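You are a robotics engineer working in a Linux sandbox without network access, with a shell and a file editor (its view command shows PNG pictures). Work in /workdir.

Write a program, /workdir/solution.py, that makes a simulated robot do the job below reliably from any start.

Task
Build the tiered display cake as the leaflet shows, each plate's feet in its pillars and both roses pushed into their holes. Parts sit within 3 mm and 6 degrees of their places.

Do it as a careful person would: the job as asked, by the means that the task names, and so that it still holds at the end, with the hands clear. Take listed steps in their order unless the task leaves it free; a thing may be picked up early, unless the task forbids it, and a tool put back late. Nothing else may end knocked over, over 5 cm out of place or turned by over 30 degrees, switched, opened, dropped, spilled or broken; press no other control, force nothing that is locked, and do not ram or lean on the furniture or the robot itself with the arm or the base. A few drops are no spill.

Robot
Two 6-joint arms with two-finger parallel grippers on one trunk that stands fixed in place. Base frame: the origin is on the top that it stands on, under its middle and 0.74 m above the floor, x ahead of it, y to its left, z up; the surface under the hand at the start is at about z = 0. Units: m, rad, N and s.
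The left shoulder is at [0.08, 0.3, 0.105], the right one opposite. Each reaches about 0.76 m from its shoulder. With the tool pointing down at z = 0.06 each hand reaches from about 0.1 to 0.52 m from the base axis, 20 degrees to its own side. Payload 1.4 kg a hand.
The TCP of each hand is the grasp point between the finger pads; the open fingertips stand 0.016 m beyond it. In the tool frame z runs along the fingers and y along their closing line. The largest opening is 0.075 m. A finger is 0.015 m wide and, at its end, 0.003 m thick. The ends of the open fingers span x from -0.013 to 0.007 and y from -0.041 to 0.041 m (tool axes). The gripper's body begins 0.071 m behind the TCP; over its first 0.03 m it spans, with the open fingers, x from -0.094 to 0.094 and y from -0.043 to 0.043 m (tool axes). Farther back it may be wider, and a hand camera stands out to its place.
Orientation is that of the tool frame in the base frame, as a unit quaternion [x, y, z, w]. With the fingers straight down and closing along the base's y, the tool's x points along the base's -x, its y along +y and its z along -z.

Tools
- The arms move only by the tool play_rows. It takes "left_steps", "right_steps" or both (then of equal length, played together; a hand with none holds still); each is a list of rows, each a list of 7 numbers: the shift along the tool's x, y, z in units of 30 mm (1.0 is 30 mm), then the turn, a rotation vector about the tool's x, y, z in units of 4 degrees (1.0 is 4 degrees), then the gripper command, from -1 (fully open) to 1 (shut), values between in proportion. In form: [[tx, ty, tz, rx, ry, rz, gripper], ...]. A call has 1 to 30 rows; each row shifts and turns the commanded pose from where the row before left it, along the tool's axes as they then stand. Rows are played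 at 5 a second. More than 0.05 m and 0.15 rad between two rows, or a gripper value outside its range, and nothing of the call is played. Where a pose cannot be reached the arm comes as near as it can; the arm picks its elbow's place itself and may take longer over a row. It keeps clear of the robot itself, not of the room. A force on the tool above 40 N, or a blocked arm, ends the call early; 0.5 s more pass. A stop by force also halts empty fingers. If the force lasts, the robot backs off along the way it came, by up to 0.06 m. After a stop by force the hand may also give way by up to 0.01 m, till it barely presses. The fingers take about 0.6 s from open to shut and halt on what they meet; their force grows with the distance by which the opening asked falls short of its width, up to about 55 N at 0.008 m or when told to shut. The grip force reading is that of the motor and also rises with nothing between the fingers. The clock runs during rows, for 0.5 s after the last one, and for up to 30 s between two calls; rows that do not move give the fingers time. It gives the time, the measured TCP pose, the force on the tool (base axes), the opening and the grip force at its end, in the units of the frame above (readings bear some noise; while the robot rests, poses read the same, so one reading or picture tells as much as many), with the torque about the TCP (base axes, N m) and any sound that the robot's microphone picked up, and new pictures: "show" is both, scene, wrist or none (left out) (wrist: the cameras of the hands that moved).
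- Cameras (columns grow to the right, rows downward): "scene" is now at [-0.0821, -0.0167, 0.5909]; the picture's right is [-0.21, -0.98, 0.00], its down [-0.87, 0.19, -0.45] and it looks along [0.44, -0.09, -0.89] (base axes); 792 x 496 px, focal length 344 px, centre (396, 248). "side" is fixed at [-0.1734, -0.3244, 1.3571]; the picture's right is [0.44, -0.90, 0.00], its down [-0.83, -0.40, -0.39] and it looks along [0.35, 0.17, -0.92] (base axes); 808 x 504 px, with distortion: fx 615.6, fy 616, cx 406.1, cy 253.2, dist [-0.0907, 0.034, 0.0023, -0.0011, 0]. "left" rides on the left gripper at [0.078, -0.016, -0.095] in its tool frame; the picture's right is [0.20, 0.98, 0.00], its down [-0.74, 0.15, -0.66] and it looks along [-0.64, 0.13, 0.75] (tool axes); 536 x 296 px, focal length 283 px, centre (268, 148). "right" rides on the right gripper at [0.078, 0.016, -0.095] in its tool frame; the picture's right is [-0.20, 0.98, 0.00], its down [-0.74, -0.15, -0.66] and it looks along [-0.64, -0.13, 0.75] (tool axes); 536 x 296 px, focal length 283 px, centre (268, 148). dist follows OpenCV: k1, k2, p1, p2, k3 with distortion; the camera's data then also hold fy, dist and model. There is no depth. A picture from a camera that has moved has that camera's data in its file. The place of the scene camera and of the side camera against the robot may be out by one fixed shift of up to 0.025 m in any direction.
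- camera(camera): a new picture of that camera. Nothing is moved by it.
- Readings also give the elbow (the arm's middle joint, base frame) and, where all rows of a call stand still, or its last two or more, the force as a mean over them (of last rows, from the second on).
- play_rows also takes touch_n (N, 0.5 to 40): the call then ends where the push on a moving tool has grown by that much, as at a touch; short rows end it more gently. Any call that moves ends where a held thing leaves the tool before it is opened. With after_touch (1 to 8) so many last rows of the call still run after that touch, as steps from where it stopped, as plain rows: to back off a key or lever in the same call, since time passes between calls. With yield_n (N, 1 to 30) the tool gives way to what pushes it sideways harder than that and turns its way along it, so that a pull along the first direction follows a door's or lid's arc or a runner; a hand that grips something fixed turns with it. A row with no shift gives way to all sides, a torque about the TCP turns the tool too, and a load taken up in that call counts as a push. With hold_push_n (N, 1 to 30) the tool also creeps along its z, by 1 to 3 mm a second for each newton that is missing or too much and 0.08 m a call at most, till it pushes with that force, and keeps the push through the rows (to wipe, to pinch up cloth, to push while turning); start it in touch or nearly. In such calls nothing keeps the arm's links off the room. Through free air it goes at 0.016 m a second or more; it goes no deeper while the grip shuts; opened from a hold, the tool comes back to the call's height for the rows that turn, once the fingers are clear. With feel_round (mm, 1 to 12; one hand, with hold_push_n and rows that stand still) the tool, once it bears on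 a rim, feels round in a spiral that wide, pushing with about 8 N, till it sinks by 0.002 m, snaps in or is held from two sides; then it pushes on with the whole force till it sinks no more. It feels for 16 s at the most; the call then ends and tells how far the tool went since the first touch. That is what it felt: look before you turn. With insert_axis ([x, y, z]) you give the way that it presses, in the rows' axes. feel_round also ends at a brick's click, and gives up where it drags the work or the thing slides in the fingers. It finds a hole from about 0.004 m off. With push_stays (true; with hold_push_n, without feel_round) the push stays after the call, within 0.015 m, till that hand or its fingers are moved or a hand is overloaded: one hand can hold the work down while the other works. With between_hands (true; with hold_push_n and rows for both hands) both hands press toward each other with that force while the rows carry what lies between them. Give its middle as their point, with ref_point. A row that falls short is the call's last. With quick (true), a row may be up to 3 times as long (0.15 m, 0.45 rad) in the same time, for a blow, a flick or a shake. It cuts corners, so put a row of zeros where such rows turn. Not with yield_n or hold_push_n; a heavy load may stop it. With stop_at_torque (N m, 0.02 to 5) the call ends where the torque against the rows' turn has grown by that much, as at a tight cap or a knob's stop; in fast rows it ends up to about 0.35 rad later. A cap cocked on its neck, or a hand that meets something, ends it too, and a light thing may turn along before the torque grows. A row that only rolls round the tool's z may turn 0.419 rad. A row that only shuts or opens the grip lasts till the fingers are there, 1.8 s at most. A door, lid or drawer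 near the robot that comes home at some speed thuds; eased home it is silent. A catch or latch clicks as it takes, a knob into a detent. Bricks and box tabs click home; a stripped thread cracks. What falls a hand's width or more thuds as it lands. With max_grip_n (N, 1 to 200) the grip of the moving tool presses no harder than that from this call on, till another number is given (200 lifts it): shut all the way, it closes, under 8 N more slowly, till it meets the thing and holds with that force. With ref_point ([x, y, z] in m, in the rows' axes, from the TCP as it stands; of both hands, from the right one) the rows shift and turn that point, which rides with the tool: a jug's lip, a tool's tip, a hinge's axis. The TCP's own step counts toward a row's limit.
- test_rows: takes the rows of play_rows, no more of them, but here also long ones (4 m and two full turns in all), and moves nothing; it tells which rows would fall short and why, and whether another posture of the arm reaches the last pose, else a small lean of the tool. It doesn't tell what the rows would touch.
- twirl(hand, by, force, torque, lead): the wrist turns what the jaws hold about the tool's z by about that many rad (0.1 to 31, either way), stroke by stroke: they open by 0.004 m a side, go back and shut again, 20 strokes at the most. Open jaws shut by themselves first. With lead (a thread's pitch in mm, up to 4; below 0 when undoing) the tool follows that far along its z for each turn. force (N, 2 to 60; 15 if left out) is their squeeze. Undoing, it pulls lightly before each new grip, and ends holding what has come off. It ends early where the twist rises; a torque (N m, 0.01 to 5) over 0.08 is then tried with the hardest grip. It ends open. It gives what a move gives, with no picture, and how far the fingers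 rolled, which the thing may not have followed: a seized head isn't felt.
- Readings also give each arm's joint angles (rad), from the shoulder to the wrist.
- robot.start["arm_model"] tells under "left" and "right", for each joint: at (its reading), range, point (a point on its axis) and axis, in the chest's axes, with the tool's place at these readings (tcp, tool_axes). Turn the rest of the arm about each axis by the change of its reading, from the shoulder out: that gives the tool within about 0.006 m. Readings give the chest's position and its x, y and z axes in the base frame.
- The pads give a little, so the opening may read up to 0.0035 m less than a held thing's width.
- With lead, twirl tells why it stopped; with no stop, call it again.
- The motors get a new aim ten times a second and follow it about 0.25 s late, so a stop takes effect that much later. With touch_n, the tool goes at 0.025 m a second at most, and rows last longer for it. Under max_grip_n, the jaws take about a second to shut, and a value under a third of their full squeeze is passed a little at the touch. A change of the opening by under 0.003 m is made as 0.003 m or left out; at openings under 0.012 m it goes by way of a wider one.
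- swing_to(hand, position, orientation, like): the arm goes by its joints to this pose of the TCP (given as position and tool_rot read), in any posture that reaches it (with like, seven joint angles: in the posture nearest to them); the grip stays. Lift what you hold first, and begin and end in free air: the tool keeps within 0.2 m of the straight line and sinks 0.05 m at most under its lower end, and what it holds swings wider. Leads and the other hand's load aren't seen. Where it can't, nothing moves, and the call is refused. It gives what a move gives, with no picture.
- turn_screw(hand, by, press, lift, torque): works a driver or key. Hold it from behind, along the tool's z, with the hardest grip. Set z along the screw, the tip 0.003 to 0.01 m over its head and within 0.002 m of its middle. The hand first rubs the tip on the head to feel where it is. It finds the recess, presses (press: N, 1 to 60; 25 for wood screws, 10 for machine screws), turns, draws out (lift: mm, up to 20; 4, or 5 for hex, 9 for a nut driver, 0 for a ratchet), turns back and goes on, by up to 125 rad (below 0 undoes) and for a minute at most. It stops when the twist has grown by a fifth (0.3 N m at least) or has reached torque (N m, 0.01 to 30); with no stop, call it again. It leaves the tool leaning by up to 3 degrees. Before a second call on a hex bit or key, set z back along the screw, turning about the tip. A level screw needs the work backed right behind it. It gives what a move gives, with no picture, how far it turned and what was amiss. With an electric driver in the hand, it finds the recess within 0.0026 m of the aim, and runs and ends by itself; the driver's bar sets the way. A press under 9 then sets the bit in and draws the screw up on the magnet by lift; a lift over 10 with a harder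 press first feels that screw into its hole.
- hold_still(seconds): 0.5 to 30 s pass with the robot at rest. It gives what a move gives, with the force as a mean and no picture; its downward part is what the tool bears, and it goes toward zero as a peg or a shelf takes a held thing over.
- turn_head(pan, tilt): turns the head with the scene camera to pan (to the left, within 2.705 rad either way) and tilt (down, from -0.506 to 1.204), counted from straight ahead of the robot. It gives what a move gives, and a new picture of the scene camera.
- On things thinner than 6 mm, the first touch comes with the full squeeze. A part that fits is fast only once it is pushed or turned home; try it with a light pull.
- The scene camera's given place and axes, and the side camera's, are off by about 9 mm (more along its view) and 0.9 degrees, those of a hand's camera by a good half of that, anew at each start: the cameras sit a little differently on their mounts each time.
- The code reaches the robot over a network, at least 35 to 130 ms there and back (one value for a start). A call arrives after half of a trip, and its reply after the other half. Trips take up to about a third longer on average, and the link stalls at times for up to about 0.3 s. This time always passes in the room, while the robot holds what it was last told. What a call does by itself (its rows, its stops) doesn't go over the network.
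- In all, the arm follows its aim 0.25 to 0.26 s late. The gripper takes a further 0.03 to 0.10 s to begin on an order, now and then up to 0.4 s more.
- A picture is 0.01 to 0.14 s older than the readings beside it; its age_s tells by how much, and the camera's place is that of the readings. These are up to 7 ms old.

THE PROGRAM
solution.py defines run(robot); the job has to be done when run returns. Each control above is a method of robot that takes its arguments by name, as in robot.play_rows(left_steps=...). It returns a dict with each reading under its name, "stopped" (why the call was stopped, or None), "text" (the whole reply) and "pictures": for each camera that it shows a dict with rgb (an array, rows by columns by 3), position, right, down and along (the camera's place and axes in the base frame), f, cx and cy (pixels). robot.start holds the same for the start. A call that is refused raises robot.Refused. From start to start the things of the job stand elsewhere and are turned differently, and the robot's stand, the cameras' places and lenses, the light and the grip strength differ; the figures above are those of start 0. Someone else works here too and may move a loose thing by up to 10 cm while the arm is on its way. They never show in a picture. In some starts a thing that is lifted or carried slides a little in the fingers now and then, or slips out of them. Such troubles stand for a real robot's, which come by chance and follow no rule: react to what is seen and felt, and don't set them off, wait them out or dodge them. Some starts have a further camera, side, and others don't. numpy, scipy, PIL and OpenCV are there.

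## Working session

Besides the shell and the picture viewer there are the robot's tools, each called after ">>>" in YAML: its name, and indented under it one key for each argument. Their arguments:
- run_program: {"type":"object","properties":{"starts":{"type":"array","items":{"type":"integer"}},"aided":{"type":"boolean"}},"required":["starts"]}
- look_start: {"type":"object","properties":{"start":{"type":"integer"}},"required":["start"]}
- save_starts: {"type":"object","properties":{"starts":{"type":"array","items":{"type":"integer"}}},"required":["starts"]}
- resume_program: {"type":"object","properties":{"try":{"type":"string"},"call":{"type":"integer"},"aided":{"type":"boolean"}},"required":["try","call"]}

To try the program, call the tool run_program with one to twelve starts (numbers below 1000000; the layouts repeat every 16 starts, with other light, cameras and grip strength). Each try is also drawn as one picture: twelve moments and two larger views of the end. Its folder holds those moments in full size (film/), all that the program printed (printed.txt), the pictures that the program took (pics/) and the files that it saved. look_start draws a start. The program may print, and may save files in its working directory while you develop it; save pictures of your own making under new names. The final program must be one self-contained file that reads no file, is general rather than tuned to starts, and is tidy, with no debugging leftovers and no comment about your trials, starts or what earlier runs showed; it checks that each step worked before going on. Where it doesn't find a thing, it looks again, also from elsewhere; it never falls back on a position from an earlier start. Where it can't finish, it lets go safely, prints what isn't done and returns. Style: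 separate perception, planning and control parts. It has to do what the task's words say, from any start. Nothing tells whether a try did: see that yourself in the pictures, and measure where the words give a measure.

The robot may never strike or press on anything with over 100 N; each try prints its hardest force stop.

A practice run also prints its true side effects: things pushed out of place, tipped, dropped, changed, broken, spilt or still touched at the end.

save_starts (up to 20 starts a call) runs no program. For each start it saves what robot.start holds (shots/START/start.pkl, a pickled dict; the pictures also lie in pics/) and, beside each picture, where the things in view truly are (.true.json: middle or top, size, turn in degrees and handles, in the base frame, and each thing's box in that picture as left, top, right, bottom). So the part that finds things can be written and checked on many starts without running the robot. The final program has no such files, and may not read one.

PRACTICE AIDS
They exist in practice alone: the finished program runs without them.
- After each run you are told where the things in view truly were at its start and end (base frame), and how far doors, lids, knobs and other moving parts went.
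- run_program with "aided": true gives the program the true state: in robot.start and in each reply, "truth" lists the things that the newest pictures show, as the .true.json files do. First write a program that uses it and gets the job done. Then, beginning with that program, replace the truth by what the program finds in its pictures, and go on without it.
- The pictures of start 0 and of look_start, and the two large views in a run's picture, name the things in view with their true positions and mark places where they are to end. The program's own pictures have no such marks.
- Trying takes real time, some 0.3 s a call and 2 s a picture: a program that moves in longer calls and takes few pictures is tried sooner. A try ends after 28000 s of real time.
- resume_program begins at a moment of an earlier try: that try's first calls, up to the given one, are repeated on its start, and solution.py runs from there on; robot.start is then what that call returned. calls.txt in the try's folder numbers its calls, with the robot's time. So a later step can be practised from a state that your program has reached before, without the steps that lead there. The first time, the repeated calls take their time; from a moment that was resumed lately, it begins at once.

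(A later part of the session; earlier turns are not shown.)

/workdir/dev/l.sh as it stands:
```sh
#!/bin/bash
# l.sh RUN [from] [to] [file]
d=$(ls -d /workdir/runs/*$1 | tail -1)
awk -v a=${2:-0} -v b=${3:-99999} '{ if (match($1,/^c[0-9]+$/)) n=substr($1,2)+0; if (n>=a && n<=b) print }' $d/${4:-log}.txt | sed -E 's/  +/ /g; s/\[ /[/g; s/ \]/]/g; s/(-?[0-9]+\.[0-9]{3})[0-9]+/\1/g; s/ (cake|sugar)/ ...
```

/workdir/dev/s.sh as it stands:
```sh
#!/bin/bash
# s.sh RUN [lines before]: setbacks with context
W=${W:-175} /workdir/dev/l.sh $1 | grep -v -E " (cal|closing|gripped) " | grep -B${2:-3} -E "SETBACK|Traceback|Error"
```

>>> run_program:
  starts: [16,20,22,26,27,28,30,31]
  aided: true

```text
start 16: the program ran to its end; ended at 1390 s after 630 calls; force stops 0; side effects: none; picture: runs/036_start16/film.png
truly, at the start (base frame, m): middle cake tier middle [0.29, -0.4, 0.063], turned -90.0 degrees; top cake tier middle [0.455, -0.405, 0.06], turned -90.0 degrees; tall pillar middle [0.188, 0.064, 0.032], turned -111.0 degrees; short pillar middle [0.136, -0.097, 0.009], turned 26.0 degrees; tall pillar middle [0.113, 0.194, 0.032], turned 49.0 degrees; short pillar middle [0.217, 0.174, 0.009], turned 101.0 degrees; tall pillar middle [0.445, 0.234, 0.032], turned -107.0 degrees; short pillar middle [0.495, -0.13, 0.009], turned -177.0 degrees; tall pillar middle [0.214, 0.11, 0.032], turned 165.0 degrees; short pillar middle [0.412, 0.027, 0.009], turned 133.0 degrees; pink sugar rose middle [0.467, -0.037, 0.019], turned 66.0 degrees; red sugar rose middle [0.439, 0.167, 0.019], turned 26.0 degrees; bottom cake tier middle [0.31, -0.15, 0.032], turned -90.0 degrees; leaflet middle [0.606, 0.101, 0.133], turned -89.0 degrees
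truly, at the end (base frame, m): middle cake tier middle [0.311, -0.15, 0.135], turned -91.0 degrees; top cake tier middle [0.31, -0.15, 0.22], turned -90.0 degrees; tall pillar middle [0.273, -0.187, 0.083], turned -91.0 degrees; short pillar middle [0.333, -0.172, 0.176], turned 169.0 degrees; tall pillar middle [0.347, -0.187, 0.083], turned -22.0 degrees; short pillar middle [0.333, -0.128, 0.176], turned -16.0 degrees; tall pillar middle [0.347, -0.113, 0.083], turned 162.0 degrees; short pillar middle [0.289, -0.128, 0.176], turned 46.0 degrees; tall pillar middle [0.273, -0.113, 0.083], turned -165.0 degrees; short pillar middle [0.289, -0.172, 0.176], turned 49.0 degrees; pink sugar rose middle [0.31, -0.15, 0.07], turned 136.0 degrees; red sugar rose middle [0.309, -0.15, 0.25], turned 36.0 degrees; bottom cake tier middle [0.31, -0.15, 0.032], turned -90.0 degrees
tall pillar: it does not go into its seat
middle tier: the left hand cannot get to it

start 20: the program ran to its end; ended at 1573 s after 709 calls; force stops 0; side effects: none; picture: runs/036_start20/film.png
truly, at the start (base frame, m): middle cake tier middle [0.29, -0.4, 0.063], turned -90.0 degrees; top cake tier middle [0.455, -0.405, 0.06], turned -90.0 degrees; tall pillar middle [0.119, -0.025, 0.032], turned -166.0 degrees; short pillar middle [0.239, 0.084, 0.009], turned -148.0 degrees; tall pillar middle [0.466, 0.129, 0.032], turned -18.0 degrees; short pillar middle [0.424, 0.188, 0.009], turned -33.0 degrees; tall pillar middle [0.425, 0.303, 0.032], turned -7.0 degrees; short pillar middle [0.12, 0.118, 0.009], turned -15.0 degrees; tall pillar middle [0.466, -0.053, 0.032], turned -178.0 degrees; short pillar middle [0.333, 0.292, 0.009], turned -150.0 degrees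; pink sugar rose middle [0.248, -0.008, 0.013], turned 30.0 degrees; red sugar rose middle [0.193, 0.253, 0.019], turned -144.0 degrees; bottom cake tier middle [0.31, -0.15, 0.032], turned -90.0 degrees; leaflet middle [0.6, 0.072, 0.133], turned -90.0 degrees
truly, at the end (base frame, m): middle cake tier middle [0.31, -0.151, 0.135], turned -90.0 degrees; top cake tier middle [0.311, -0.15, 0.22], turned -90.0 degrees; tall pillar middle [0.346, -0.187, 0.083], turned -126.0 degrees; short pillar middle [0.288, -0.129, 0.176], turned 99.0 degrees; tall pillar middle [0.273, -0.187, 0.083], turned -109.0 degrees; short pillar middle [0.332, -0.129, 0.176], turned -77.0 degrees; tall pillar middle [0.346, -0.113, 0.083], turned -138.0 degrees; short pillar middle [0.332, -0.173, 0.176], turned 11.0 degrees; tall pillar middle [0.273, -0.113, 0.083], turned 162.0 degrees; short pillar middle [0.288, -0.173, 0.176], turned 22.0 degrees; pink sugar rose middle [0.31, -0.15, 0.07], turned -96.0 degrees; red sugar rose middle [0.31, -0.15, 0.25], turned -17.0 degrees; bottom cake tier middle [0.31, -0.15, 0.032], turned -90.0 degrees
middle tier: the left hand cannot get to it

start 22: the program ran to its end; ended at 1528 s after 703 calls; force stops 0; side effects: none; picture: runs/036_start22/film.png
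truly, at the start (base frame, m): middle cake tier middle [0.29, -0.45, 0.063], turned -90.0 degrees; top cake tier middle [0.455, -0.455, 0.06], turned -90.0 degrees; tall pillar middle [0.134, 0.028, 0.032], turned 113.0 degrees; short pillar middle [0.333, 0.308, 0.009], turned -151.0 degrees; tall pillar middle [0.413, 0.137, 0.032], turned -141.0 degrees; short pillar middle [0.195, -0.033, 0.009], turned 25.0 degrees; tall pillar middle [0.296, 0.268, 0.011], turned 175.0 degrees; short pillar middle [0.197, 0.098, 0.009], turned 174.0 degrees; tall pillar middle [0.118, 0.205, 0.032], turned -74.0 degrees; short pillar middle [0.407, -0.017, 0.009], turned -52.0 degrees; pink sugar rose middle [0.202, 0.17, 0.019], turned -132.0 degrees; red sugar rose middle [0.397, 0.065, 0.019], turned -177.0 degrees; bottom cake tier middle [0.31, -0.2, 0.032], turned -90.0 degrees; leaflet middle [0.566, 0.125, 0.133], turned -94.0 degrees
truly, at the end (base frame, m): middle cake tier middle [0.311, -0.201, 0.135], turned 0.0 degrees; top cake tier middle [0.311, -0.2, 0.22], turned -90.0 degrees; tall pillar middle [0.347, -0.163, 0.083], turned 154.0 degrees; short pillar middle [0.333, -0.178, 0.176], turned 91.0 degrees; tall pillar middle [0.274, -0.237, 0.083], turned -121.0 degrees; short pillar middle [0.289, -0.179, 0.176], turned -33.0 degrees; tall pillar middle [0.274, -0.163, 0.083], turned -26.0 degrees; short pillar middle [0.289, -0.222, 0.176], turned -10.0 degrees; tall pillar middle [0.347, -0.237, 0.083], turned 175.0 degrees; short pillar middle [0.333, -0.222, 0.176], turned -129.0 degrees; pink sugar rose middle [0.31, -0.2, 0.07], turned -103.0 degrees; red sugar rose middle [0.31, -0.2, 0.25], turned -175.0 degrees; bottom cake tier middle [0.31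, -0.2, 0.032], turned -90.0 degrees; leaflet middle [0.566, 0.125, 0.133], turned -94.0 degrees
middle tier: the left hand cannot get to it
short pillar: it is no longer where it was

start 26: the program ran to its end; ended at 1493 s after 676 calls; force stops 0; side effects: none; picture: runs/036_start26/film.png
truly, at the start (base frame, m): middle cake tier middle [0.29, -0.3, 0.063], turned -90.0 degrees; top cake tier middle [0.455, -0.305, 0.06], turned -90.0 degrees; tall pillar middle [0.103, 0.061, 0.032], turned -42.0 degrees; short pillar middle [0.154, 0.433, 0.009], turned 15.0 degrees; tall pillar middle [0.408, 0.108, 0.011], turned -92.0 degrees; short pillar middle [0.203, 0.266, 0.009], turned 4.0 degrees; tall pillar middle [0.247, 0.08, 0.011], turned 126.0 degrees; short pillar middle [0.231, 0.144, 0.009], turned -39.0 degrees; tall pillar middle [0.398, 0.38, 0.032], turned -130.0 degrees; short pillar middle [0.316, 0.41, 0.009], turned -170.0 degrees; pink sugar rose middle [0.42, 0.166, 0.019], turned 85.0 degrees; red sugar rose middle [0.175, 0.161, 0.019], turned 126.0 degrees; leaflet middle [0.561, 0.204, 0.133], turned -89.0 degrees; bottom cake tier middle [0.31, -0.05, 0.032], turned -90.0 degrees
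truly, at the end (base frame, m): middle cake tier middle [0.31, -0.049, 0.135], turned -90.0 degrees; top cake tier middle [0.31, -0.049, 0.22], turned -90.0 degrees; tall pillar middle [0.347, -0.087, 0.083], turned 19.0 degrees; short pillar middle [0.332, -0.071, 0.176], turned -22.0 degrees; tall pillar middle [0.347, -0.013, 0.083], turned -77.0 degrees; short pillar middle [0.288, -0.071, 0.176], turned -4.0 degrees; tall pillar middle [0.274, -0.013, 0.083], turned -80.0 degrees; short pillar middle [0.288, -0.028, 0.176], turned -19.0 degrees; tall pillar middle [0.273, -0.087, 0.083], turned 141.0 degrees; short pillar middle [0.332, -0.027, 0.176], turned 11.0 degrees; pink sugar rose middle [0.31, -0.05, 0.07], turned -28.0 degrees; red sugar rose middle [0.31, -0.049, 0.25], turned 94.0 degrees; leaflet middle [0.561, 0.204, 0.133], turned -89.0 degrees; bottom cake tier middle [0.31, -0.05, 0.032], turned -90.0 degrees

start 27: the program ran to its end; ended at 1426 s after 648 calls; force stops 0; side effects: none; picture: runs/036_start27/film.png
truly, at the start (base frame, m): middle cake tier middle [0.29, -0.3, 0.063], turned -90.0 degrees; top cake tier middle [0.455, -0.305, 0.06], turned -90.0 degrees; tall pillar middle [0.424, 0.193, 0.032], turned 142.0 degrees; short pillar middle [0.479, 0.415, 0.009], turned -136.0 degrees; tall pillar middle [0.396, 0.136, 0.032], turned 122.0 degrees; short pillar middle [0.164, 0.08, 0.009], turned -171.0 degrees; tall pillar middle [0.189, 0.405, 0.032], turned -1.0 degrees; short pillar middle [0.363, 0.448, 0.009], turned 176.0 degrees; tall pillar middle [0.234, 0.269, 0.032], turned 133.0 degrees; short pillar middle [0.39, 0.265, 0.009], turned 119.0 degrees; pink sugar rose middle [0.419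, 0.328, 0.019], turned -34.0 degrees; red sugar rose middle [0.134, 0.002, 0.019], turned -139.0 degrees; leaflet middle [0.582, 0.143, 0.133], turned -82.0 degrees; bottom cake tier middle [0.31, -0.05, 0.032], turned -90.0 degrees
truly, at the end (base frame, m): middle cake tier middle [0.31, -0.05, 0.135], turned -90.0 degrees; top cake tier middle [0.311, -0.05, 0.22], turned -90.0 degrees; tall pillar middle [0.347, -0.014, 0.083], turned 12.0 degrees; short pillar middle [0.332, -0.072, 0.176], turned -19.0 degrees; tall pillar middle [0.273, -0.087, 0.083], turned 92.0 degrees; short pillar middle [0.289, -0.072, 0.176], turned 163.0 degrees; tall pillar middle [0.347, -0.087, 0.083], turned -64.0 degrees; short pillar middle [0.332, -0.028, 0.176], turned -10.0 degrees; tall pillar middle [0.273, -0.014, 0.083], turned -29.0 degrees; short pillar middle [0.288, -0.028, 0.176], turned 64.0 degrees; red sugar rose middle [0.311, -0.051, 0.25], turned -124.0 degrees; bottom cake tier middle [0.31, -0.05, 0.032], turned -90.0 degrees; leaflet middle [0.582, 0.143, 0.133], turned -82.0 degrees

start 28: the program ran to its end; ended at 1481 s after 691 calls; force stops 0; side effects: none; picture: runs/036_start28/film.png
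truly, at the start (base frame, m): middle cake tier middle [0.29, -0.4, 0.063], turned -90.0 degrees; top cake tier middle [0.455, -0.405, 0.06], turned -90.0 degrees; tall pillar middle [0.177, 0.099, 0.032], turned 41.0 degrees; short pillar middle [0.413, 0.035, 0.009], turned 2.0 degrees; tall pillar middle [0.433, 0.097, 0.032], turned 116.0 degrees; short pillar middle [0.399, 0.332, 0.009], turned 68.0 degrees; tall pillar middle [0.108, 0.193, 0.032], turned 130.0 degrees; short pillar middle [0.177, 0.289, 0.009], turned -144.0 degrees; tall pillar middle [0.425, 0.224, 0.032], turned -166.0 degrees; short pillar middle [0.248, 0.34, 0.009], turned -46.0 degrees; pink sugar rose middle [0.207, 0.074, 0.019], turned -172.0 degrees; red sugar rose middle [0.412, 0.169, 0.019], turned -172.0 degrees; bottom cake tier middle [0.31, -0.15, 0.032], turned -90.0 degrees; leaflet middle [0.594, 0.126, 0.133], turned -90.0 degrees
truly, at the end (base frame, m): middle cake tier middle [0.31, -0.149, 0.135], turned 0.0 degrees; top cake tier middle [0.309, -0.148, 0.22], turned -90.0 degrees; tall pillar middle [0.347, -0.113, 0.083], turned 71.0 degrees; short pillar middle [0.289, -0.171, 0.176], turned 60.0 degrees; tall pillar middle [0.273, -0.187, 0.083], turned -172.0 degrees; short pillar middle [0.332, -0.127, 0.176], turned -21.0 degrees; tall pillar middle [0.347, -0.186, 0.083], turned 76.0 degrees; short pillar middle [0.332, -0.171, 0.176], turned -33.0 degrees; tall pillar middle [0.273, -0.113, 0.083], turned 135.0 degrees; short pillar middle [0.288, -0.127, 0.176], turned -19.0 degrees; pink sugar rose middle [0.31, -0.151, 0.07], turned 27.0 degrees; red sugar rose middle [0.309, -0.148, 0.25], turned -173.0 degrees; bottom cake tier middle [0.31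, -0.15, 0.032], turned -90.0 degrees; leaflet middle [0.594, 0.126, 0.133], turned -90.0 degrees

start 30: the program ran to its end; ended at 1548 s after 704 calls; force stops 0; side effects: none; picture: runs/036_start30/film.png
truly, at the start (base frame, m): middle cake tier middle [0.29, -0.45, 0.063], turned -90.0 degrees; top cake tier middle [0.455, -0.455, 0.06], turned -90.0 degrees; tall pillar middle [0.406, 0.132, 0.032], turned 111.0 degrees; short pillar middle [0.392, 0.0, 0.009], turned 6.0 degrees; tall pillar middle [0.358, 0.305, 0.032], turned -71.0 degrees; short pillar middle [0.214, 0.304, 0.009], turned -42.0 degrees; tall pillar middle [0.422, 0.212, 0.032], turned 127.0 degrees; short pillar middle [0.084, -0.061, 0.009], turned -113.0 degrees; tall pillar middle [0.44, 0.05, 0.032], turned -46.0 degrees; short pillar middle [0.486, -0.156, 0.009], turned -104.0 degrees; pink sugar rose middle [0.197, 0.212, 0.019], turned -26.0 degrees; red sugar rose middle [0.482, -0.23, 0.019], turned 84.0 degrees; bottom cake tier middle [0.31, -0.2, 0.032], turned -90.0 degrees; leaflet middle [0.581, 0.108, 0.133], turned -86.0 degrees
truly, at the end (base frame, m): middle cake tier middle [0.311, -0.2, 0.135], turned 1.0 degrees; top cake tier middle [0.31, -0.2, 0.22], turned -89.0 degrees; tall pillar middle [0.273, -0.163, 0.083], turned 111.0 degrees; short pillar middle [0.333, -0.222, 0.176], turned 60.0 degrees; tall pillar middle [0.347, -0.237, 0.083], turned 168.0 degrees; short pillar middle [0.289, -0.178, 0.176], turned -121.0 degrees; tall pillar middle [0.347, -0.163, 0.083], turned 34.0 degrees; short pillar middle [0.332, -0.177, 0.176], turned -111.0 degrees; tall pillar middle [0.274, -0.237, 0.083], turned 12.0 degrees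; short pillar middle [0.289, -0.222, 0.176], turned 131.0 degrees; pink sugar rose middle [0.31, -0.201, 0.07], turned 15.0 degrees; red sugar rose middle [0.309, -0.2, 0.25], turned -163.0 degrees; bottom cake tier middle [0.31, -0.2, 0.032], turned -90.0 degrees
middle tier: the left arm's move ended early: out of reach

start 31: the program ran to its end; ended at 1678 s after 724 calls; force stops 0; side effects: none; picture: runs/036_start31/film.png
truly, at the start (base frame, m): middle cake tier middle [0.29, -0.4, 0.063], turned -90.0 degrees; top cake tier middle [0.455, -0.405, 0.06], turned -90.0 degrees; tall pillar middle [0.205, 0.119, 0.011], turned 102.0 degrees; short pillar middle [0.38, 0.308, 0.009], turned -92.0 degrees; tall pillar middle [0.414, 0.123, 0.011], turned -85.0 degrees; short pillar middle [0.116, 0.059, 0.009], turned -57.0 degrees; tall pillar middle [0.424, 0.101, 0.032], turned 42.0 degrees; short pillar middle [0.391, 0.041, 0.009], turned 108.0 degrees; tall pillar middle [0.123, 0.142, 0.032], turned -78.0 degrees; short pillar middle [0.383, 0.2, 0.009], turned -46.0 degrees; pink sugar rose middle [0.416, 0.187, 0.013], turned 114.0 degrees; red sugar rose middle [0.41, 0.262, 0.019], turned -169.0 degrees; bottom cake tier middle [0.31, -0.15, 0.032], turned -90.0 degrees; leaflet middle [0.577, 0.167, 0.133], turned -83.0 degrees
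truly, at the end (base frame, m): middle cake tier middle [0.31, -0.15, 0.135], turned -90.0 degrees; top cake tier middle [0.309, -0.151, 0.22], turned -90.0 degrees; tall pillar middle [0.347, -0.113, 0.083], turned -118.0 degrees; short pillar middle [0.331, -0.129, 0.176], turned -31.0 degrees; tall pillar middle [0.273, -0.187, 0.083], turned -171.0 degrees; short pillar middle [0.331, -0.172, 0.176], turned -110.0 degrees; tall pillar middle [0.273, -0.113, 0.083], turned 64.0 degrees; short pillar middle [0.287, -0.172, 0.176], turned 51.0 degrees; tall pillar middle [0.346, -0.187, 0.083], turned -87.0 degrees; short pillar middle [0.288, -0.128, 0.176], turned 148.0 degrees; pink sugar rose middle [0.31, -0.15, 0.07], turned -137.0 degrees; red sugar rose middle [0.308, -0.151, 0.25], turned 165.0 degrees; bottom cake tier middle [0.31, -0.15, 0.032], turned -90.0 degrees; leaflet middle [0.577, 0.167, 0.133], turned -83.0 degrees
pink rose: it is no longer where it was
red rose: a straight move of the left arm leaves its reach
red rose: it does not sit in its place
```

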